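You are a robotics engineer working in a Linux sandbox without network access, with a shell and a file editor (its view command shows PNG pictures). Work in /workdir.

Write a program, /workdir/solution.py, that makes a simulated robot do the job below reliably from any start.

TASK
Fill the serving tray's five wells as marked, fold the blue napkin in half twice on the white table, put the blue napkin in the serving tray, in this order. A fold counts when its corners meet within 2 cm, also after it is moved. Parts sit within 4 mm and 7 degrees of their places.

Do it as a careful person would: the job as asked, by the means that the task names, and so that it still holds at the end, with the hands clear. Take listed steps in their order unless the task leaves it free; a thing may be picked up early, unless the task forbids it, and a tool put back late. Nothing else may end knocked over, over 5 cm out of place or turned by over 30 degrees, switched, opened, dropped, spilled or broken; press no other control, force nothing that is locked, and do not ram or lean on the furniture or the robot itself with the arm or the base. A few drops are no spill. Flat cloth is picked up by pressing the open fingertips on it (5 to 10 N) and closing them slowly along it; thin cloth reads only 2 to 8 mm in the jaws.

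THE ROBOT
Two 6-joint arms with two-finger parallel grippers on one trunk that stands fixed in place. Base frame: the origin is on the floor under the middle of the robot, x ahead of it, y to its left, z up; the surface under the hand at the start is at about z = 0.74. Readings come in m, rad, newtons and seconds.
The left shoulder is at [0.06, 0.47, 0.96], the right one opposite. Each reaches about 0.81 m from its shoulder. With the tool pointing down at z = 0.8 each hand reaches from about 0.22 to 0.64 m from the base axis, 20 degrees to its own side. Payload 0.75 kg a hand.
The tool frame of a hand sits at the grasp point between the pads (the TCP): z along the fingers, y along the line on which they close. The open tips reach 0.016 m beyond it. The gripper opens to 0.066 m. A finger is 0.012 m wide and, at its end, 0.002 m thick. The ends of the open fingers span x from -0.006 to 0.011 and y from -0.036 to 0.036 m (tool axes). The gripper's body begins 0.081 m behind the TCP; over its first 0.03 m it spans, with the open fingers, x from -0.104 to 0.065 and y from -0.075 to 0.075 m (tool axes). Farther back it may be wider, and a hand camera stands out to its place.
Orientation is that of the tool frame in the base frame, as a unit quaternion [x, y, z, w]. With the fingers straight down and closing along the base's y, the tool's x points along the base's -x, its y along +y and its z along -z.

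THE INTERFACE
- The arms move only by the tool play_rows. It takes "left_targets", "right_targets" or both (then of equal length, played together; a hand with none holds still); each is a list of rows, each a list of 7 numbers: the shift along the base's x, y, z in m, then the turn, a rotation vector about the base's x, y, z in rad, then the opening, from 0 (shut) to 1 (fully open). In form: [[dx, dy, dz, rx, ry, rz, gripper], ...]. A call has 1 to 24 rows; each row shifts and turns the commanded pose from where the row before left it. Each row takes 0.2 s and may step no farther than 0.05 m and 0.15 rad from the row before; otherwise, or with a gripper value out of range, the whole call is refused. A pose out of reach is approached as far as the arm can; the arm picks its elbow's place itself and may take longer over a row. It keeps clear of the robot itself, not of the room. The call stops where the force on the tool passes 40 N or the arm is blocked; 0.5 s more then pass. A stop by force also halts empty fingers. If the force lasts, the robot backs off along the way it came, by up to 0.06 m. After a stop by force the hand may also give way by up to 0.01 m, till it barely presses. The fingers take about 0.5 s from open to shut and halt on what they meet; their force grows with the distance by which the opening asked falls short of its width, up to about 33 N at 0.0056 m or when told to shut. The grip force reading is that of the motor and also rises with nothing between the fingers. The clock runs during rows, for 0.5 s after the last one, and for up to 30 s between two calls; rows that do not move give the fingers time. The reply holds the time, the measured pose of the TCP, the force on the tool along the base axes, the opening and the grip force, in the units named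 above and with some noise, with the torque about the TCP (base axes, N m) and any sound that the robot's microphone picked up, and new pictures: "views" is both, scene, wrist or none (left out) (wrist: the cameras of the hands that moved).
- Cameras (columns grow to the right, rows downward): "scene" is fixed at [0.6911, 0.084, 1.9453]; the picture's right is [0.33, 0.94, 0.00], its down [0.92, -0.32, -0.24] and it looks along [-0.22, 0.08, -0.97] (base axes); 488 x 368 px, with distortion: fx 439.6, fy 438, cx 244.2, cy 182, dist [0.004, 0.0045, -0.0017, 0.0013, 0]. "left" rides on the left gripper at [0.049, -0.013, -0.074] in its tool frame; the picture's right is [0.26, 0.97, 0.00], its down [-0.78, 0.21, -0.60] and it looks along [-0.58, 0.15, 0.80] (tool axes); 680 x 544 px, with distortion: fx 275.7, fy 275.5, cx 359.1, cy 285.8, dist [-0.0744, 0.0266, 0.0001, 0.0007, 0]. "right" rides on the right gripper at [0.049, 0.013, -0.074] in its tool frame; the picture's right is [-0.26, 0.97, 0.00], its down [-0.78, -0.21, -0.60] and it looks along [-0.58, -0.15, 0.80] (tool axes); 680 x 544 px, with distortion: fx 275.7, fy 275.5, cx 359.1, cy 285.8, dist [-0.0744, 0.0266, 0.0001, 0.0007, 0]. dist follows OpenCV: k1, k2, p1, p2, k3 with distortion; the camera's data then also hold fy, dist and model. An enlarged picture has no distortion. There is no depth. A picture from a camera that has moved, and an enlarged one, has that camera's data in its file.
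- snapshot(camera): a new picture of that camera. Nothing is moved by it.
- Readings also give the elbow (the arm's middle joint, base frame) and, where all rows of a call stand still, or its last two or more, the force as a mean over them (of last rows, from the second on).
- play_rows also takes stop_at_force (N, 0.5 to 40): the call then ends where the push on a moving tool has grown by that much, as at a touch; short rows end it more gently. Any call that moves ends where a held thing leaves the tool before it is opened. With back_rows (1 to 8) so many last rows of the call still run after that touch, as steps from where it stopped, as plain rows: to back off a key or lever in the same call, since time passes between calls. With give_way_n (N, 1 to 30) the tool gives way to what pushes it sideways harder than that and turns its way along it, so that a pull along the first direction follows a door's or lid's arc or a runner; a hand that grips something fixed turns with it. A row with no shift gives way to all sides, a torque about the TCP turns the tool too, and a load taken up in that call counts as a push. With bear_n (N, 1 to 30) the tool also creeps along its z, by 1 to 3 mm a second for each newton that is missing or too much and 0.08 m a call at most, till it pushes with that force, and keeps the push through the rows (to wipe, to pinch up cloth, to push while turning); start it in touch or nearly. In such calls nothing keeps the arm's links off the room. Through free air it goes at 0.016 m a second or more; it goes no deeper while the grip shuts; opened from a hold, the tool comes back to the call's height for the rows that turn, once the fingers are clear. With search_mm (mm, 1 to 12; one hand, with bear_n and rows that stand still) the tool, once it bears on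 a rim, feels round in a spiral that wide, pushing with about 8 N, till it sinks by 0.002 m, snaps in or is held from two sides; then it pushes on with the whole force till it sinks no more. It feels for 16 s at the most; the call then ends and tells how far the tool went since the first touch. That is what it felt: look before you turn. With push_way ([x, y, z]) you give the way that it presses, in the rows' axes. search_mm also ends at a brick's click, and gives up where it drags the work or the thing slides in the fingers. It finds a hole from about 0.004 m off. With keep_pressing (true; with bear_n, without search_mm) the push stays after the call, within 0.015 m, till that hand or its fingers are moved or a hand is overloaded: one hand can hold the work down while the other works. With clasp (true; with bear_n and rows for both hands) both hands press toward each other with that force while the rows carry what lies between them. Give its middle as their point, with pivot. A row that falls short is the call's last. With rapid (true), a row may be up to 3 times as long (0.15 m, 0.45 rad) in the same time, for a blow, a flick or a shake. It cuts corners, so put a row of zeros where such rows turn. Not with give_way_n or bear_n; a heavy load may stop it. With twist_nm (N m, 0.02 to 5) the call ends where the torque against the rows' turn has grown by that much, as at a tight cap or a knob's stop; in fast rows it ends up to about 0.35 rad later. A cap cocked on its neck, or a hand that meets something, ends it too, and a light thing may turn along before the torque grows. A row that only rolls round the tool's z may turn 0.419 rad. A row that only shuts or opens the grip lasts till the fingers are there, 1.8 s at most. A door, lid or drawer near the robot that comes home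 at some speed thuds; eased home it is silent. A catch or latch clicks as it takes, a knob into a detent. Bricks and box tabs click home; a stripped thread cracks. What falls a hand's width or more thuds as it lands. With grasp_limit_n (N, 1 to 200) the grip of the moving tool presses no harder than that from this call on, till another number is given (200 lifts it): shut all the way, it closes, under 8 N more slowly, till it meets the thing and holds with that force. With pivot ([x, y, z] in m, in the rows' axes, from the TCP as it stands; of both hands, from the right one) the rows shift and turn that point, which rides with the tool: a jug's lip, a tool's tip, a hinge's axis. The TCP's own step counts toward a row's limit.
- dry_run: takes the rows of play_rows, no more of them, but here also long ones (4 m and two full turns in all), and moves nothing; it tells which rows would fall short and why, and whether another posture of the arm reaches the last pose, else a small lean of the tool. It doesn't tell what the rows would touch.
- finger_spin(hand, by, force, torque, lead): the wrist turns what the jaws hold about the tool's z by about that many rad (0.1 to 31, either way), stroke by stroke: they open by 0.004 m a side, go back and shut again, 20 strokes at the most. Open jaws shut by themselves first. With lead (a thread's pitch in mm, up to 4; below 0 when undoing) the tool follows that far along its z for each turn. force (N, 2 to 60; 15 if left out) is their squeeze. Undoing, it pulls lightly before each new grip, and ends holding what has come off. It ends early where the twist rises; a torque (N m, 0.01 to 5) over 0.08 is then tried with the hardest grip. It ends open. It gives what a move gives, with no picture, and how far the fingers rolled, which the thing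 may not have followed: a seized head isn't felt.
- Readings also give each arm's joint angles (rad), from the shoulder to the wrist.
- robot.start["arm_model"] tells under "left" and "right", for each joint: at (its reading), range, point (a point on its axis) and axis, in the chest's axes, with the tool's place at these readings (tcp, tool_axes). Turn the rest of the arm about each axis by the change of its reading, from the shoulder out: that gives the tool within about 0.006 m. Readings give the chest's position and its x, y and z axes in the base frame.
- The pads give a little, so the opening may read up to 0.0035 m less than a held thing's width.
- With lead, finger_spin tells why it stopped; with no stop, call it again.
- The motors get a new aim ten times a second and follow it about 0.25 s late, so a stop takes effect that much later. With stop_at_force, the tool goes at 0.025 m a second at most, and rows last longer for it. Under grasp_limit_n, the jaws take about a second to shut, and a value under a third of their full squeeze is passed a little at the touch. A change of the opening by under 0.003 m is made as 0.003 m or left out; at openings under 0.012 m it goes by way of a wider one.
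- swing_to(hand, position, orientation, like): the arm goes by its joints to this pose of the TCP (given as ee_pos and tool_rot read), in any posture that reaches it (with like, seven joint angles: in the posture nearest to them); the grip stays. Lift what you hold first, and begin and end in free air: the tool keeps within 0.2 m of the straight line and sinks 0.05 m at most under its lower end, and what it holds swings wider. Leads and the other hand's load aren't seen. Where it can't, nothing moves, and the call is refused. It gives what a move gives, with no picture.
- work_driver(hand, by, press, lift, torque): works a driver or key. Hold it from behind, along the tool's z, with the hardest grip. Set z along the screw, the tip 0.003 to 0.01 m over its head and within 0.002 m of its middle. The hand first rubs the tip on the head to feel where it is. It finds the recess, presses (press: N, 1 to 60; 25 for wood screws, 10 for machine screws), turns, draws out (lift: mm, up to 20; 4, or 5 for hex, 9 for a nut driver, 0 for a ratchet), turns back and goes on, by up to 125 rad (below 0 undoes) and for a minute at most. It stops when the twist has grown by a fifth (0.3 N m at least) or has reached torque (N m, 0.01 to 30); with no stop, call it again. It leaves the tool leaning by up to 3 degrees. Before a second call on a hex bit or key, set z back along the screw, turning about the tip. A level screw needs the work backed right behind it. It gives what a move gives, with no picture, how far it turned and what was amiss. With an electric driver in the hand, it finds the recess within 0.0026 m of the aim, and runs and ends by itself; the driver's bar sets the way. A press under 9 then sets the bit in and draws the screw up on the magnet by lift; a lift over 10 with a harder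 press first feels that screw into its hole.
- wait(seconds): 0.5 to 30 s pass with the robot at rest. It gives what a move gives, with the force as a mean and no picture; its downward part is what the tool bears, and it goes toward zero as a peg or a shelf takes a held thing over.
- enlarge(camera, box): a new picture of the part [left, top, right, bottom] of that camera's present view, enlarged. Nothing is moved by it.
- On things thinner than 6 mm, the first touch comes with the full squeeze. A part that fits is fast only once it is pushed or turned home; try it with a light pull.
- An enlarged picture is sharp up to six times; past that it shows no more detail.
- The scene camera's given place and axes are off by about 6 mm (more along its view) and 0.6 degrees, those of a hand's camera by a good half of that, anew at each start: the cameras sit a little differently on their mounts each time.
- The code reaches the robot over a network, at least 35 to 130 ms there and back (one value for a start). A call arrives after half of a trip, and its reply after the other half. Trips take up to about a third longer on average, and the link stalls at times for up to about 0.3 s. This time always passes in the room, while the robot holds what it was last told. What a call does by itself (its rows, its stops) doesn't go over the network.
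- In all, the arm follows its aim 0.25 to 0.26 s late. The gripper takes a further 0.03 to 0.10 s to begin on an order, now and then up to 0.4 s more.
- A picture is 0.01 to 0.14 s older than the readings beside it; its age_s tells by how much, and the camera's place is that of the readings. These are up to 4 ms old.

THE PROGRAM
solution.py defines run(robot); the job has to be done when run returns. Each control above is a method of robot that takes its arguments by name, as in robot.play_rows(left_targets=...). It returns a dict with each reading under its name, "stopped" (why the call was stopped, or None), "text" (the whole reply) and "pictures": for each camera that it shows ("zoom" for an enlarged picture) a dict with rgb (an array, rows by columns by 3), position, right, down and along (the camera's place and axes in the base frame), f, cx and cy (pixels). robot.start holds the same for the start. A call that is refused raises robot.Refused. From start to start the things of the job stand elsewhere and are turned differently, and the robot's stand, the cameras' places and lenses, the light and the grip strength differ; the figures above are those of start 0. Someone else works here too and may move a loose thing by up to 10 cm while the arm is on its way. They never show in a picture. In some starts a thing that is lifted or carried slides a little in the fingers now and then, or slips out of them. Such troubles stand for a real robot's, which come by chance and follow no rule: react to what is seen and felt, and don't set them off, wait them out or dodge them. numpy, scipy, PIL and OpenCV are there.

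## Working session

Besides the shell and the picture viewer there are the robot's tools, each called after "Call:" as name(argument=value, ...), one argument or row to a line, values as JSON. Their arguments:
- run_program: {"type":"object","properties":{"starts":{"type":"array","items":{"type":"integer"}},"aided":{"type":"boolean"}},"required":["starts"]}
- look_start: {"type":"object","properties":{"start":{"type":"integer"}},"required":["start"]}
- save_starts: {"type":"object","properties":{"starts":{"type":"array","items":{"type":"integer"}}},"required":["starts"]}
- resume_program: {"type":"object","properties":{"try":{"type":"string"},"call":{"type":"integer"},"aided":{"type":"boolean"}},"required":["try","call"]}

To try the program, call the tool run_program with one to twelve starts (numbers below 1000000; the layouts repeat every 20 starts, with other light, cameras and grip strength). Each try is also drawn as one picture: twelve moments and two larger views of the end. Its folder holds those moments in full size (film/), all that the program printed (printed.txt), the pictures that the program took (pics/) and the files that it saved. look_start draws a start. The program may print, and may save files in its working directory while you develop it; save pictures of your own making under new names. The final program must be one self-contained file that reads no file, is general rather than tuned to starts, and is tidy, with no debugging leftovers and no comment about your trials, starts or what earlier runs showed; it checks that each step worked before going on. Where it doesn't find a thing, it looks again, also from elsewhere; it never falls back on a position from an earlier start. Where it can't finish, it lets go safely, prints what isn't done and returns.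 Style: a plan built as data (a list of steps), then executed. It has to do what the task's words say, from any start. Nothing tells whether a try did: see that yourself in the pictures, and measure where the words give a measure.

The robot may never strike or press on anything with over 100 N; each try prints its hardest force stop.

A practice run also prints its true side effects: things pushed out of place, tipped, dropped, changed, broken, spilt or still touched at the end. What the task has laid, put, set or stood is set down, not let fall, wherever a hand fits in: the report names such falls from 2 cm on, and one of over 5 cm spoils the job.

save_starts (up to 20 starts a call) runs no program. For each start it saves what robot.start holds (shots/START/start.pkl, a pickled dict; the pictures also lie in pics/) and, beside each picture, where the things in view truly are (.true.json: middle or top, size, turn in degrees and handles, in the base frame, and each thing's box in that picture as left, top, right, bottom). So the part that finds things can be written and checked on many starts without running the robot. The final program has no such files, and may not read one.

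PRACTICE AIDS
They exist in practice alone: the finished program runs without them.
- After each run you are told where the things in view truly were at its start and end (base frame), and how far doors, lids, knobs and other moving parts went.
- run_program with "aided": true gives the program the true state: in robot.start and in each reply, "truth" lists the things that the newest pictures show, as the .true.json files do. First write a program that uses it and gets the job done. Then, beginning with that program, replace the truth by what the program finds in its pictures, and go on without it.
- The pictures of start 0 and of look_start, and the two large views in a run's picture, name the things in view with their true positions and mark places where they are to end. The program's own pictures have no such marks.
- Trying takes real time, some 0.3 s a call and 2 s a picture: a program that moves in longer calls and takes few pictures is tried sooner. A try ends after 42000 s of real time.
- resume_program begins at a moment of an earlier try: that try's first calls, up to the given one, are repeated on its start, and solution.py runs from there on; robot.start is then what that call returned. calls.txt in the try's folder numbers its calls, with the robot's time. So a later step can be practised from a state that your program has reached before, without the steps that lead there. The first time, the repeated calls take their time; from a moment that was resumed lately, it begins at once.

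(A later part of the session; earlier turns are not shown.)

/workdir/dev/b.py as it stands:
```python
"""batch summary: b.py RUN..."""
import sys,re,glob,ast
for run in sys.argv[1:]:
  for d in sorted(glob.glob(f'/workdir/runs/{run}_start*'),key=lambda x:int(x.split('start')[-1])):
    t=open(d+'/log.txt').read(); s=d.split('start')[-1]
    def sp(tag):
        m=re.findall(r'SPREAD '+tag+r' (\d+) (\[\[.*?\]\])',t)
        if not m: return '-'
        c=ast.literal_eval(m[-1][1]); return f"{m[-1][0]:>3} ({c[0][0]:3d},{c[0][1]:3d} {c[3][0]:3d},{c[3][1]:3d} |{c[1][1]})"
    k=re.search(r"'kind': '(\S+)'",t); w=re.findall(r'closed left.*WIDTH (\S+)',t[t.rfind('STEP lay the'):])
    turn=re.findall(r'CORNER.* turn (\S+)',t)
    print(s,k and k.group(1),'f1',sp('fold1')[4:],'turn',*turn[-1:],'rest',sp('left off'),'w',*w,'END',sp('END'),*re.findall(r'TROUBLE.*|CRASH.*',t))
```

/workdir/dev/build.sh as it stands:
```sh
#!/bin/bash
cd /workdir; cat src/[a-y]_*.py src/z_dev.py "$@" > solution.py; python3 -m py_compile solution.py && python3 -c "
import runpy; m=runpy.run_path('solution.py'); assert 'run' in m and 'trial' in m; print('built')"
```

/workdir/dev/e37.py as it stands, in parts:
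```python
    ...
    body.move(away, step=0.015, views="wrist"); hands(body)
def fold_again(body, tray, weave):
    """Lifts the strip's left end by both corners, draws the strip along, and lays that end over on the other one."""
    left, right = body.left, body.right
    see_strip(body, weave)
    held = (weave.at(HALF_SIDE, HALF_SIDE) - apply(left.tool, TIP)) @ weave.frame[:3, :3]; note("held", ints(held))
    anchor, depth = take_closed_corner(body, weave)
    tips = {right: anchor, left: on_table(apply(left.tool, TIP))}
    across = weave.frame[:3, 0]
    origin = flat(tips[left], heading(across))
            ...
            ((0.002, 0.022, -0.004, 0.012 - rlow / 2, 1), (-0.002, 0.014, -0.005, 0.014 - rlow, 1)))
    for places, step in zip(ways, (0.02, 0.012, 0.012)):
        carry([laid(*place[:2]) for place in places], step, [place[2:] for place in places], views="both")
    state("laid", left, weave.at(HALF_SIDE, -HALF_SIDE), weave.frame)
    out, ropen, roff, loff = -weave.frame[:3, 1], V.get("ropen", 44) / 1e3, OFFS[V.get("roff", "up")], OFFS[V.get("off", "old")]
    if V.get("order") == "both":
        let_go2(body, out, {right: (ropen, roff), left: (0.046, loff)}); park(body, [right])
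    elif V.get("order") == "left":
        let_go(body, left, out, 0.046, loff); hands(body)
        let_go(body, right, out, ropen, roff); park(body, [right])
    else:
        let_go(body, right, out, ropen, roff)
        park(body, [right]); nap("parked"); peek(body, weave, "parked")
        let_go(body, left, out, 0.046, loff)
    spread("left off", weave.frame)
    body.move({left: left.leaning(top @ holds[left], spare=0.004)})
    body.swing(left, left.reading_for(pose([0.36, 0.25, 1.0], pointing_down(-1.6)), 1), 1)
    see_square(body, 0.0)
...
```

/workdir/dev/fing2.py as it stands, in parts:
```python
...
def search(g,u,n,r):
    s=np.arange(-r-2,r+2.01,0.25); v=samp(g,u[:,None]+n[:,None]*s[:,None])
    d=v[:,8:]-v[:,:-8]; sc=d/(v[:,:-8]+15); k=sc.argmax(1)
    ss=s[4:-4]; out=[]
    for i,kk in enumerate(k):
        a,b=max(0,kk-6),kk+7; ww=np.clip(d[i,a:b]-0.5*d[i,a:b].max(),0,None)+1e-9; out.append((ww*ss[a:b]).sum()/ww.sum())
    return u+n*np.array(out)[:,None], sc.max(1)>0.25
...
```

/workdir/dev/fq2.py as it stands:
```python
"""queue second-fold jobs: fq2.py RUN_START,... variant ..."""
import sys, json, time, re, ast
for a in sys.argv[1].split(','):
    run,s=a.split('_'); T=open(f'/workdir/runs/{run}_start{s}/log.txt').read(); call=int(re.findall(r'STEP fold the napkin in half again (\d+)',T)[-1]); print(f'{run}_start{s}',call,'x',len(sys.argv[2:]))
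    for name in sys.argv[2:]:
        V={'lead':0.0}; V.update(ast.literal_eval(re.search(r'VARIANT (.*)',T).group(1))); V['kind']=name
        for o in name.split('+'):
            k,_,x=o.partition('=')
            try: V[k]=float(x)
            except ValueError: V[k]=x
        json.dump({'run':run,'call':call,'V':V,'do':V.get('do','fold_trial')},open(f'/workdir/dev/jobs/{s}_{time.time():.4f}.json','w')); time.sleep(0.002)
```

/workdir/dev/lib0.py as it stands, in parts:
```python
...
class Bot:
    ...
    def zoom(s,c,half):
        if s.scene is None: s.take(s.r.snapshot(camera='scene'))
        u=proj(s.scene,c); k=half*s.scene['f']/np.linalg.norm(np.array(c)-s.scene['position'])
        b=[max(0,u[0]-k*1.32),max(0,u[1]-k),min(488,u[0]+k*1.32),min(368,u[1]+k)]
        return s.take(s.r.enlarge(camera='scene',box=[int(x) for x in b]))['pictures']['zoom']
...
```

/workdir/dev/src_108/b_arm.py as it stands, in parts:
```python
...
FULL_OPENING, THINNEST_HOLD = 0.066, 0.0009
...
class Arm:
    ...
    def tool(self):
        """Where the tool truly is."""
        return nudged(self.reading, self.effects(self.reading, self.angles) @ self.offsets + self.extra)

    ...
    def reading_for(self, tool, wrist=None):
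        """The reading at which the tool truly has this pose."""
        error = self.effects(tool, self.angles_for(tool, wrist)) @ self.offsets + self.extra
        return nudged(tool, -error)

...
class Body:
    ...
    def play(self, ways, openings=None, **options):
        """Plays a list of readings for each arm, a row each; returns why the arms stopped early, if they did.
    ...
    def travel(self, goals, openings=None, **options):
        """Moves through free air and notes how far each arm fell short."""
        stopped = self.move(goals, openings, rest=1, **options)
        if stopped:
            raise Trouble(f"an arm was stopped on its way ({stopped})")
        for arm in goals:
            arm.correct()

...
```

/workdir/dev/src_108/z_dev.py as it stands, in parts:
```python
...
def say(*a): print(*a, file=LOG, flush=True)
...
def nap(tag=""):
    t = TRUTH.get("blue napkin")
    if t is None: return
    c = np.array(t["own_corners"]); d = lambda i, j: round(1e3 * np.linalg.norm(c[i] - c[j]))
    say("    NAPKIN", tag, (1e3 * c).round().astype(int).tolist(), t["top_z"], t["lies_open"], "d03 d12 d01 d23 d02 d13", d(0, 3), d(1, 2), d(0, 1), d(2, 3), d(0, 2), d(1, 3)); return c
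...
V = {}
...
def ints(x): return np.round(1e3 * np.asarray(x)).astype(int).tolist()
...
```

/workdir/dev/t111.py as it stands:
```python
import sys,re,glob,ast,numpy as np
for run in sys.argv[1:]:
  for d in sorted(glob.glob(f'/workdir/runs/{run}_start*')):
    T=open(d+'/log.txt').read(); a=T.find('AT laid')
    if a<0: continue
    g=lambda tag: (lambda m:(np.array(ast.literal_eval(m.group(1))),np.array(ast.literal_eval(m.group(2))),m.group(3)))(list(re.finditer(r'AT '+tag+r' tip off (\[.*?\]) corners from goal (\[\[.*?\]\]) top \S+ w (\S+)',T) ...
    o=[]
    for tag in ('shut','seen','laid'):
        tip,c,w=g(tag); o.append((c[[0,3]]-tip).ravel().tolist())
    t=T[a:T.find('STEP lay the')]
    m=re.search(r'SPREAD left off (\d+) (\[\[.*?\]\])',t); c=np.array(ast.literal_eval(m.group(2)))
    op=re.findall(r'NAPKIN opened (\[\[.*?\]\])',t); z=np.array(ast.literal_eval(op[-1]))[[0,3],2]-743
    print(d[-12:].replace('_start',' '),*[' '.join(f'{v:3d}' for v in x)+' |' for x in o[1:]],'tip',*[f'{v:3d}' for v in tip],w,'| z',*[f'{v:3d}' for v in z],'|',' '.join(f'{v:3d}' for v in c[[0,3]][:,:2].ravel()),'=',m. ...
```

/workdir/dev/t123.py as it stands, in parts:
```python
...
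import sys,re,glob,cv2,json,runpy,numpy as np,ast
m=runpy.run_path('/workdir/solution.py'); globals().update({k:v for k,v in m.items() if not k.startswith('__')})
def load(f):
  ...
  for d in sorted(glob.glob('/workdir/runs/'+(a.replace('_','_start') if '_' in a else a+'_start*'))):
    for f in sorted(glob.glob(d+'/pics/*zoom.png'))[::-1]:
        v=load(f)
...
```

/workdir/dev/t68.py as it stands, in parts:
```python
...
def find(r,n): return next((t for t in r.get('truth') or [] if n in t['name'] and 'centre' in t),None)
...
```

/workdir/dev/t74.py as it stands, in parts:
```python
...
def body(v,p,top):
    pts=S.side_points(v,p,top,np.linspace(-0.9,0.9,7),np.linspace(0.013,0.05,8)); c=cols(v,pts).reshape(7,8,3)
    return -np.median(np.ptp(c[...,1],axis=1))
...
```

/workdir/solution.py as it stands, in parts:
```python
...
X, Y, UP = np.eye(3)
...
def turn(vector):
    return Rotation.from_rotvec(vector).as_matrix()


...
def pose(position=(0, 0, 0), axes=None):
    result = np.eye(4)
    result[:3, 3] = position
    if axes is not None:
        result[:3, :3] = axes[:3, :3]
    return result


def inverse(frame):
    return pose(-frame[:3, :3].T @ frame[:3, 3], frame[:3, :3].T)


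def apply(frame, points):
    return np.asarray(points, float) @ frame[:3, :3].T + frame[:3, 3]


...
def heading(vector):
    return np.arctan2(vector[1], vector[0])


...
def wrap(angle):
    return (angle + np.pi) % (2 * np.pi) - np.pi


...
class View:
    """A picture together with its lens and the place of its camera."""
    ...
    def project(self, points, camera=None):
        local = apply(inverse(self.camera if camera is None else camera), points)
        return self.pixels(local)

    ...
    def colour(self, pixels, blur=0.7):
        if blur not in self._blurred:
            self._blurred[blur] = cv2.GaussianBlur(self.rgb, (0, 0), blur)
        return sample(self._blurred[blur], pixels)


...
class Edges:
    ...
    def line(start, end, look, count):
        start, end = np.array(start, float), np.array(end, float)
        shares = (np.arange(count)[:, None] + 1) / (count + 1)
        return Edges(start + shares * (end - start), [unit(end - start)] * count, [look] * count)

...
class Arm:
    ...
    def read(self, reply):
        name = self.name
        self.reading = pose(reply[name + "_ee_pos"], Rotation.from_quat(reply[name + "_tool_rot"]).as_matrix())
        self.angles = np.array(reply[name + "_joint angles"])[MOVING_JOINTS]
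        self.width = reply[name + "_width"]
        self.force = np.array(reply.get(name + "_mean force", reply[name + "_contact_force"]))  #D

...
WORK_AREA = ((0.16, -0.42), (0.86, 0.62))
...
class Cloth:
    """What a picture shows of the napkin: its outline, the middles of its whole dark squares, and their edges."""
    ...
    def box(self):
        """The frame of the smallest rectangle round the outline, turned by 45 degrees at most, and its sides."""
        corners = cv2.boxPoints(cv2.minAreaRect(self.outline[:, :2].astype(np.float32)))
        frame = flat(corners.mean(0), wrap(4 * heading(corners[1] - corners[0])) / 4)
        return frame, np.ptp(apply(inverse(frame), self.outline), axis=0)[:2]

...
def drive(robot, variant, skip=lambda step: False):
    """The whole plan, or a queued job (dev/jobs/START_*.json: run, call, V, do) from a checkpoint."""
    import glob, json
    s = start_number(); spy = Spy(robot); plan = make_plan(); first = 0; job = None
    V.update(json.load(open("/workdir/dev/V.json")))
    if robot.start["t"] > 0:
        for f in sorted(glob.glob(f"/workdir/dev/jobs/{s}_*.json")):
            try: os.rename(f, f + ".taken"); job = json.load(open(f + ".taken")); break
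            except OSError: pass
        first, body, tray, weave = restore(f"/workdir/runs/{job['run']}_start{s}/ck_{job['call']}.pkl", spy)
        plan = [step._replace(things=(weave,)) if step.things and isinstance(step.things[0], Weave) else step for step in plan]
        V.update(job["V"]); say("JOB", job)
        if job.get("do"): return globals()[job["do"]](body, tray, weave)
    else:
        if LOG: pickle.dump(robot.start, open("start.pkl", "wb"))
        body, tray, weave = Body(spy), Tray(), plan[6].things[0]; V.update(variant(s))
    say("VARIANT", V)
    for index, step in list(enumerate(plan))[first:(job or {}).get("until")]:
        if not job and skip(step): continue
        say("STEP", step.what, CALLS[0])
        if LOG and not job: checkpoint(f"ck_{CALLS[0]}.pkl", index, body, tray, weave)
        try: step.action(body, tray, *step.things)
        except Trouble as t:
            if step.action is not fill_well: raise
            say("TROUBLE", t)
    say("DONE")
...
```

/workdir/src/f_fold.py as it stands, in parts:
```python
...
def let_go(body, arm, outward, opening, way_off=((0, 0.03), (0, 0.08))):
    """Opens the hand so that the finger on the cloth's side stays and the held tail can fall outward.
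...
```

```bash
cd /workdir; python3 dev/t111.py 117; python3 dev/b.py 117 | sed 's/None f1//; s/turn.*w / w /' | cut -c1-150; python3 dev/t123.py 117 110
```

```text
117 301  34  27  13  22  21  15 |  31  22  24  20  14  23 | tip -34  40  16 2.0 | z  34  28 |   7 -22  -3 -25 = 27
117 309  40  25   9  27  21  14 |  39  18  22  24  12  24 | tip -34  43  13 1.9 | z  -2   0 |  10   3  -3   1 = 14
117 328  33  26  19  23  19  20 |  30  21  26  20  14  26 | tip -34  43  14 1.9 | z   0   0 |   3   3  -5   3 = 8
117 345  34  27  14  24  23  16 |  32  20  25  21  14  26 | tip -34  43  13 2.0 | z   0   0 |   6   5  -3   2 = 10
117 354  32  25  16  23  20  16 |  29  19  24  20   7  24 | tip -34  42  14 2.0 | z   0  -1 |   2   1  -7   1 = 9
117 357  36  25  12  21  20  14 |  32  16  27  18  11  25 | tip -31  43  14 2.0 | z  -2  -1 |   8   2  -3  -1 = 12
117 358  36  29  12  26  22  12 |  35  21  23  24  11  23 | tip -33  43  14 2.0 | z  -1  -1 |  11   1  -1   0 = 12
117 370  31  26  15  22  20  18 |  29  18  24  19  14  22 | tip -31  43  11 2.0 | z  -2  -1 |   5   7  -5   6 = 11
117 375  36  20  17  25  14  17 |  30  17  24  20  10  22 | tip -33  40  16 1.9 | z  36   1 |  12   0  -1 -20 = 26
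117 528  34  27  14  24  21  15 |  32  19  26  22  15  23 | tip -33  42  14 1.9 | z   0   0 |   5   3  -4   2 = 9
117 529  32  27  13  23  21  17 |  31  19  23  21  14  24 | tip -33  43  14 2.2 | z  -1  -1 |   6   4  -4   3 = 10
117 534  30  25  14  21  17  18 |  28  22  20  18   9  24 | tip -31  43  13 1.8 | z   0  -1 |   2   1  -7  -1 = 10
301  (  6,368  -8,364 |3)  w 3.6 END  29 (-20,  3 -20, 18 |-3)
309  (  7,367  -9,364 |1)  w 3.4 END  14 (  8,  0   5, 11 |-2)
328  (  4,368  -8,364 |2)  w 4.2 END  14 (  8,  3   6, 11 |-1)
345  (  3,367  -9,365 |1)  w 5.1 END  13 ( -1,  7 -10,  7 |0)
354  (  1,369 -11,362 |3)  w 4.2 END  18 (  2,  8   4, 16 |-2)
357  (  4,367 -10,365 |1)  w 3.4 END  10 (  6,  3  -5,  5 |0)
358  (  4,369  -7,363 |1)  w 3.7 END   9 (  1, -8   4,  1 |-2)
370  (  3,369  -9,364 |2)  w 3.9 END  13 (  8, -4  10,  7 |-2)
375  (  4,368 -12,364 |2)  w 4.5 END  28 (  5,-13 -11,-22 |2)
528  (  3,366  -9,363 |2)  w 3.5 END  12 (  7,  1   6, 10 |-2)
529  (  4,366  -9,364 |1)  w 5.0 END  14 ( 10, -1   8, 10 |-2)
534  (  1,370 -11,364 |3)  w 4.6 END  20 ( 11,  6   9, 16 |-2)
```

View /workdir/dev/t.png

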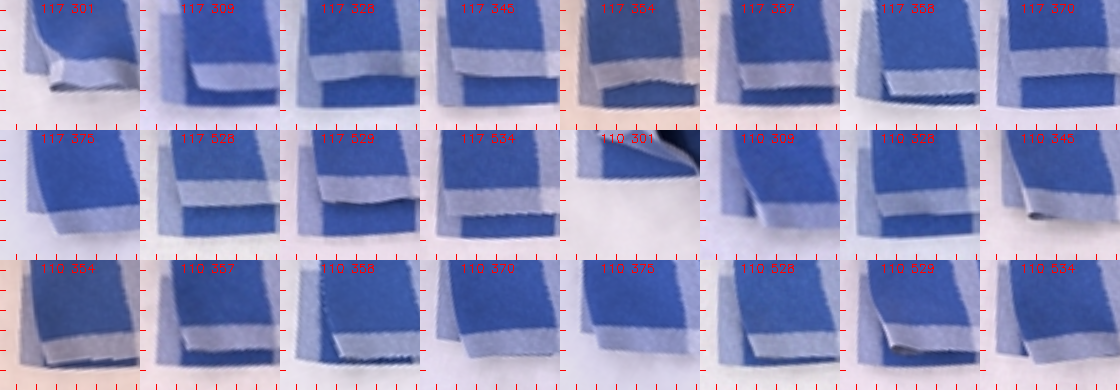

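```bash
cd /workdir && cat > dev/t124.py <<'E'
"""crops of the crease-end corner on the table and at the end (aided runs), 2 px per mm, 10 mm ticks: t124.py RUN ..."""
import sys,re,glob,cv2,json,runpy,numpy as np,ast
m=runpy.run_path('/workdir/solution.py'); globals().update({k:v for k,v in m.items() if not k.startswith('__')})
def load(f):
    j=json.load(open(f[:-3]+'json')); j['rgb']=cv2.imread(f)[...,::-1]; return View(j)
def crop(v,c,fr,h,label):
    L=apply(inverse(fr),c.outline); k=L[np.argmin(L[:,0]+L[:,1])]; near=L[np.linalg.norm(L-k,axis=1)<0.03]; o=near.min(0)
    ys,xs=np.mgrid[0:110,0:93]/1.6e3; P=apply(fr,np.stack([xs-0.008+o[0],0.06-ys+o[1],0*xs+h-0.742],-1)); im=v.colour(v.project(P),0.4); im=np.clip(im*235/np.percentile(im,97),0,255).astype(np.uint8)[...,::-1].copy()
    for y in range(0,110,16): cv2.line(im,(0,y),(4,y),(0,0,255),1)
    for x in range(13,93,16): cv2.line(im,(x,105),(x,110),(0,0,255),1)
    cv2.putText(im,label,(30,12),0,0.4,(0,0,255),1); return im
R=[]
for a in sys.argv[1:]:
  A,B=[],[]
  for d in sorted(glob.glob('/workdir/runs/'+a+'_start*')):
    Z=sorted(glob.glob(d+'/pics/*zoom.png'))[::-1]
    for f in Z:
        v=load(f)
        try: c=Cloth(v,0.747,WORK_AREA); fr,sides=c.box()
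        except Trouble: continue
        if fr[1,3]<0.12 and abs(sides-0.185).max()<0.035: break
    A.append(crop(v,c,fr,0.747,d[-3:]))
    v=load(Z[0]); c=Cloth(v,0.753,WORK_AREA); fr,_=c.box(); t=open(d+'/log.txt').read() if glob.glob(d+'/log.txt') else ''
    at=re.findall(r'SPREAD END.* at (\[.*?\])',t)
    if at: at=np.array(ast.literal_eval(at[-1]))/1e3
    else: at=np.array(json.load(open('/workdir/dev/ends.json')).get(d[-3:],[0,0]))
    k=round(wrap(heading(at-fr[:2,3])+np.pi/4-heading(fr[:3,0]))/(np.pi/2)); fr=fr@pose(axes=turn(UP*k*np.pi/2))
    B.append(crop(v,c,fr,0.753,'end'))
  R+=[np.hstack(x+[0*x[0]]*(12-len(x))) for x in (A,B)]
cv2.imwrite('/workdir/dev/t.png',np.vstack(R))
E
python3 dev/t124.py 117 110
```

```text
(no output)
```

View /workdir/dev/t.png

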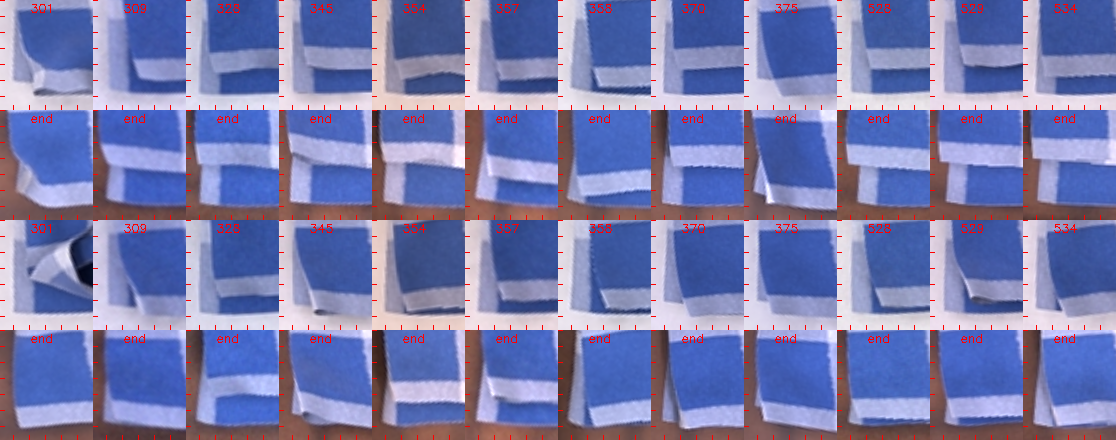

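```bash
cd /workdir && grep -E "AT laid|NAPKIN opened" runs/117_start375/log.txt | head -3 | cut -c1-130; python3 - <<'E'
s=open('dev/e37.py').read()
s=s.replace('''        let_go(body, left, out, 0.046, loff)
    spread''','''        if V.get("check"): feel_tail(body, left, out)
        let_go(body, left, out, 0.046, loff)
    spread''')
s=s.replace('def fold_again','''def part_fingers(body, arm, shut, outward, widths):
    apart = shut[:3, 1] * np.sign(shut[:3, 1] @ outward)
    tools = [pose(apart * width / 2) @ shut for width in widths]
    body.play({arm: [arm.reading_for(tool) for tool in tools]}, {arm: widths}, views="wrist")
    return tools[-1]
def feel_tail(body, arm, outward):
    shut = arm.tool
    for _ in range(2):
        part_fingers(body, arm, shut, outward, np.linspace(0.014, 0.046, 4)); nap("first open")
        part_fingers(body, arm, shut, outward, [0.035, 0.024, 0.013, 0.0, 0.0, 0.0]); nap("felt")
        say("FELT", round(1e3 * arm.width, 1), ints(arm.tool[:3, 3] - shut[:3, 3]))
        if arm.width < THINNEST_HOLD:
            return
        shut = pose(-V["check"] / 1e3 * outward) @ shut
        body.travel({arm: shut}, views="wrist"); nap("stepped back"); say("BACK", ints(arm.tool[:3, 3] - shut[:3, 3]))
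def fold_again''',1)
open('dev/e37.py','w').write(s)
E
echo '{"lead": 0.016, "side": 0.0}' > dev/V.json; dev/build.sh dev/e37.py && python3 dev/fq2.py 117_301 check=12+short=-8+in=1+roff=up check=12+short=-8+in=1+roff=up+lead=0.004
```

```text
AT laid tip off [-33, 40, 16] corners from goal [[-3, 57, 40], [2, 6, 1], [1, 2, 1], [-13, 50, 38]] top 0.78 w 1.9
    NAPKIN opened [[550, -24, 780], [562, -72, 741], [561, -76, 741], [541, -31, 778]] 0.78 0.25 d03 d12 d01 d23 d02 d13 12 4 63 6
    NAPKIN opened [[561, -53, 779], [563, -70, 741], [564, -74, 741], [566, -91, 744]] 0.779 0.27 d03 d12 d01 d23 d02 d13 52 4 42 
built
117_start301 255 x 2
```

```bash
cd /workdir && rm -f dev/jobs/301_*.json; cat > dev/t125.py <<'E'
import sys,re,glob,ast,numpy as np
for run in sys.argv[1:]:
  for d in sorted(glob.glob(f'/workdir/runs/{run}_start*')):
    T=open(d+'/log.txt').read(); t=T[T.find('STEP fold the napkin in half again'):T.find('STEP lay the')]
    if 'left off' not in t: continue
    pr=re.findall(r'pressed right (\[.*?\])',t); cl=re.findall(r'closed right (\[.*?\]).*WIDTH (\S+)',t)
    g=lambda tag:(lambda m:(np.array(ast.literal_eval(m.group(1))),np.array(ast.literal_eval(m.group(2)))))(re.search(r'AT '+tag+r' tip off (\[.*?\]) corners from goal (\[\[.*?\]\])',t))
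    dr,la=g('drawn')[1][1:3].mean(0),g('laid')[1][1:3].mean(0); tip=g('laid')[0]
    c=np.array(ast.literal_eval(re.search(r'SPREAD left off \d+ (\[\[.*?\]\])',t).group(1)))
    op=np.array(ast.literal_eval(re.findall(r'NAPKIN opened (\[\[.*?\]\])',t)[-1]))
    h=re.findall(r'hands \d+ (\[.*?\])',t)[-1]; yaw=re.search(r'yaw (\S+) (\S+)',t)
    print(d[-12:].replace('_start',' '),len(cl),'press',re.sub(r'\s+',' ',pr[-1]),'closed',re.sub(r'\s+',' ',cl[-1][0]),cl[-1][1],'yaw %.0f %.0f'%tuple(map(float,yaw.groups())),h,'lower',dr[:2].round(),la[:2].round(),'tip-lower',round(tip[1]-la[1]),'opened',(op[[0,3],1]-op[1:3,1].mean()).round(),'->',c[[0,3],1])
E
python3 dev/t125.py 110 117
```

```text
110 301 1 press [-1.2 1.5 2.8] closed [-3. 14.2 3.8] 2.0 yaw 9 0 [-116, -41, 14] lower [-4.  2.] [ -6. -10.] tip-lower 50 opened [76. 64.] -> [ 17 -37]
110 309 1 press [ 1.6 -0.6 1.8] closed [-0.8 14.2 3.5] 1.9 yaw 8 1 [-118, -38, 13] lower [0. 2.] [5. 4.] tip-lower 38 opened [64. 52.] -> [-16 -17]
110 328 1 press [ 0.8 -0.3 1.6] closed [-2.6 15.3 3.4] 4.0 yaw 4 1 [-119, -32, 11] lower [0. 2.] [2. 2.] tip-lower 40 opened [4. 2.] -> [3 2]
110 345 1 press [ 2.6 -1. -0.5] closed [-1.9 15. 1.3] 2.0 yaw 6 2 [-116, -34, 13] lower [-0.  2.] [4. 4.] tip-lower 35 opened [62. 50.] -> [-20 -23]
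110 354 1 press [0.7 3.7 2.7] closed [-1.8 15. 4. ] 2.4 yaw 10 1 [-115, -42, 14] lower [0. 1.] [4. 7.] tip-lower 34 opened [ 1. -3.] -> [-1 -3]
110 357 1 press [0.8 1.5 3.8] closed [-2.8 15.8 4.8] 2.4 yaw 7 1 [-123, -38, 15] lower [0. 2.] [3. 4.] tip-lower 38 opened [ 2. -0.] -> [ 1 -1]
110 358 1 press [3.9 0.3 3.2] closed [-1.3 15.6 4.1] 2.2 yaw 7 2 [-117, -36, 14] lower [0. 2.] [2. 4.] tip-lower 38 opened [4. 0.] -> [3 0]
110 370 1 press [-1.1 2.3 1.3] closed [-2.8 15.4 3.3] 2.8 yaw 7 1 [-117, -38, 12] lower [-0.  1.] [ 3. -0.] tip-lower 42 opened [ 64. -16.] -> [-13 -16]
110 375 1 press [-1. 0.7 2.5] closed [-3. 15.6 4. ] 1.9 yaw 8 2 [-117, -41, 13] lower [0. 2.] [3. 2.] tip-lower 40 opened [62. 51.] -> [-22 -22]
110 528 1 press [-0.4 1. 1.8] closed [-2.1 14.8 3.3] 2.2 yaw 8 1 [-116, -37, 10] lower [0. 2.] [2. 2.] tip-lower 38 opened [-4. -6.] -> [-5 -7]
110 529 1 press [-0.2 2.8 2. ] closed [-1.7 14.6 3.5] 1.8 yaw 8 1 [-117, -38, 10] lower [0. 2.] [ 4. 10.] tip-lower 30 opened [-3. -7.] -> [-4 -7]
110 534 1 press [-0.1 1.1 3.7] closed [-2.9 15.9 5.2] 1.8 yaw 9 1 [-118, -40, 8] lower [1. 1.] [2. 1.] tip-lower 38 opened [ -6. -10.] -> [ -9 -11]
117 301 1 press [ 1.4 -0.2 2.6] closed [-1. 12.5 3.8] 2.7 yaw 7 1 [-117, -35, 11] lower [-3.  2.] [ 0. -2.] tip-lower 42 opened [71. 52.] -> [-22 -25]
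117 309 1 press [ 2.8 -1.3 1.9] closed [-1.2 15.3 3.5] 2.7 yaw 6 1 [-115, -34, 14] lower [-0.  0.] [2. 4.] tip-lower 40 opened [4. 0.] -> [3 1]
117 328 1 press [-0.4 0.3 2. ] closed [-2.7 15.2 3.5] 3.8 yaw 7 2 [-119, -38, 12] lower [0. 2.] [2. 2.] tip-lower 41 opened [3. 2.] -> [3 3]
117 345 1 press [2.2 1.9 0.6] closed [-0.9 14.7 2.2] 1.6 yaw 5 1 [-119, -33, 13] lower [-1.  2.] [2. 4.] tip-lower 39 opened [5. 2.] -> [5 2]
117 354 1 press [ 2.1 -0.8 2.4] closed [-1.5 14.3 3.6] 1.7 yaw 4 0 [-119, -32, 14] lower [1. 2.] [4. 4.] tip-lower 38 opened [1. 0.] -> [1 1]
117 357 1 press [0.8 0.9 3.5] closed [-2.8 16.5 4.9] 2.4 yaw 8 1 [-119, -40, 13] lower [0. 0.] [3. 3.] tip-lower 40 opened [ 3. -1.] -> [ 2 -1]
117 358 1 press [4.2 0.4 3.1] closed [-0.7 15.2 4.5] 2.5 yaw 6 1 [-117, -33, 13] lower [0. 2.] [2. 7.] tip-lower 36 opened [ 2. -0.] -> [1 0]
117 370 1 press [-0.4 0.6 1.6] closed [-2.2 15.7 3.3] 1.7 yaw 3 1 [-123, -30, 16] lower [0. 2.] [2. 3.] tip-lower 40 opened [8. 6.] -> [7 6]
117 375 1 press [0.4 1.2 2.9] closed [-1.9 15. 4.2] 3.2 yaw 8 1 [-117, -38, 11] lower [-0.  1.] [2. 4.] tip-lower 36 opened [ 19. -19.] -> [  0 -20]
117 528 1 press [-0.7 0.9 1.3] closed [-1.4 14.1 3.2] 2.6 yaw 5 1 [-118, -35, 13] lower [0. 2.] [4. 6.] tip-lower 36 opened [4. 2.] -> [3 2]
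117 529 1 press [-0.5 1.9 1.6] closed [-2.4 14.8 3.7] 1.8 yaw 5 1 [-119, -35, 13] lower [-0.  2.] [4. 4.] tip-lower 39 opened [6. 3.] -> [4 3]
117 534 1 press [ 3.3 -0.3 3.8] closed [-2.1 15. 5.1] 3.5 yaw 6 1 [-121, -38, 14] lower [1. 2.] [7. 4.] tip-lower 38 opened [ 2. -2.] -> [ 1 -1]
```

```bash
cd /workdir && echo '{"lead": 0.0, "side": 0.0, "in": 0, "short": -8, "ltilt": 12, "lback": 8, "roff": "R"}' > dev/V.json && dev/build.sh dev/e37.py; ls dev/jobs | grep -v taken
```

```text
built
```

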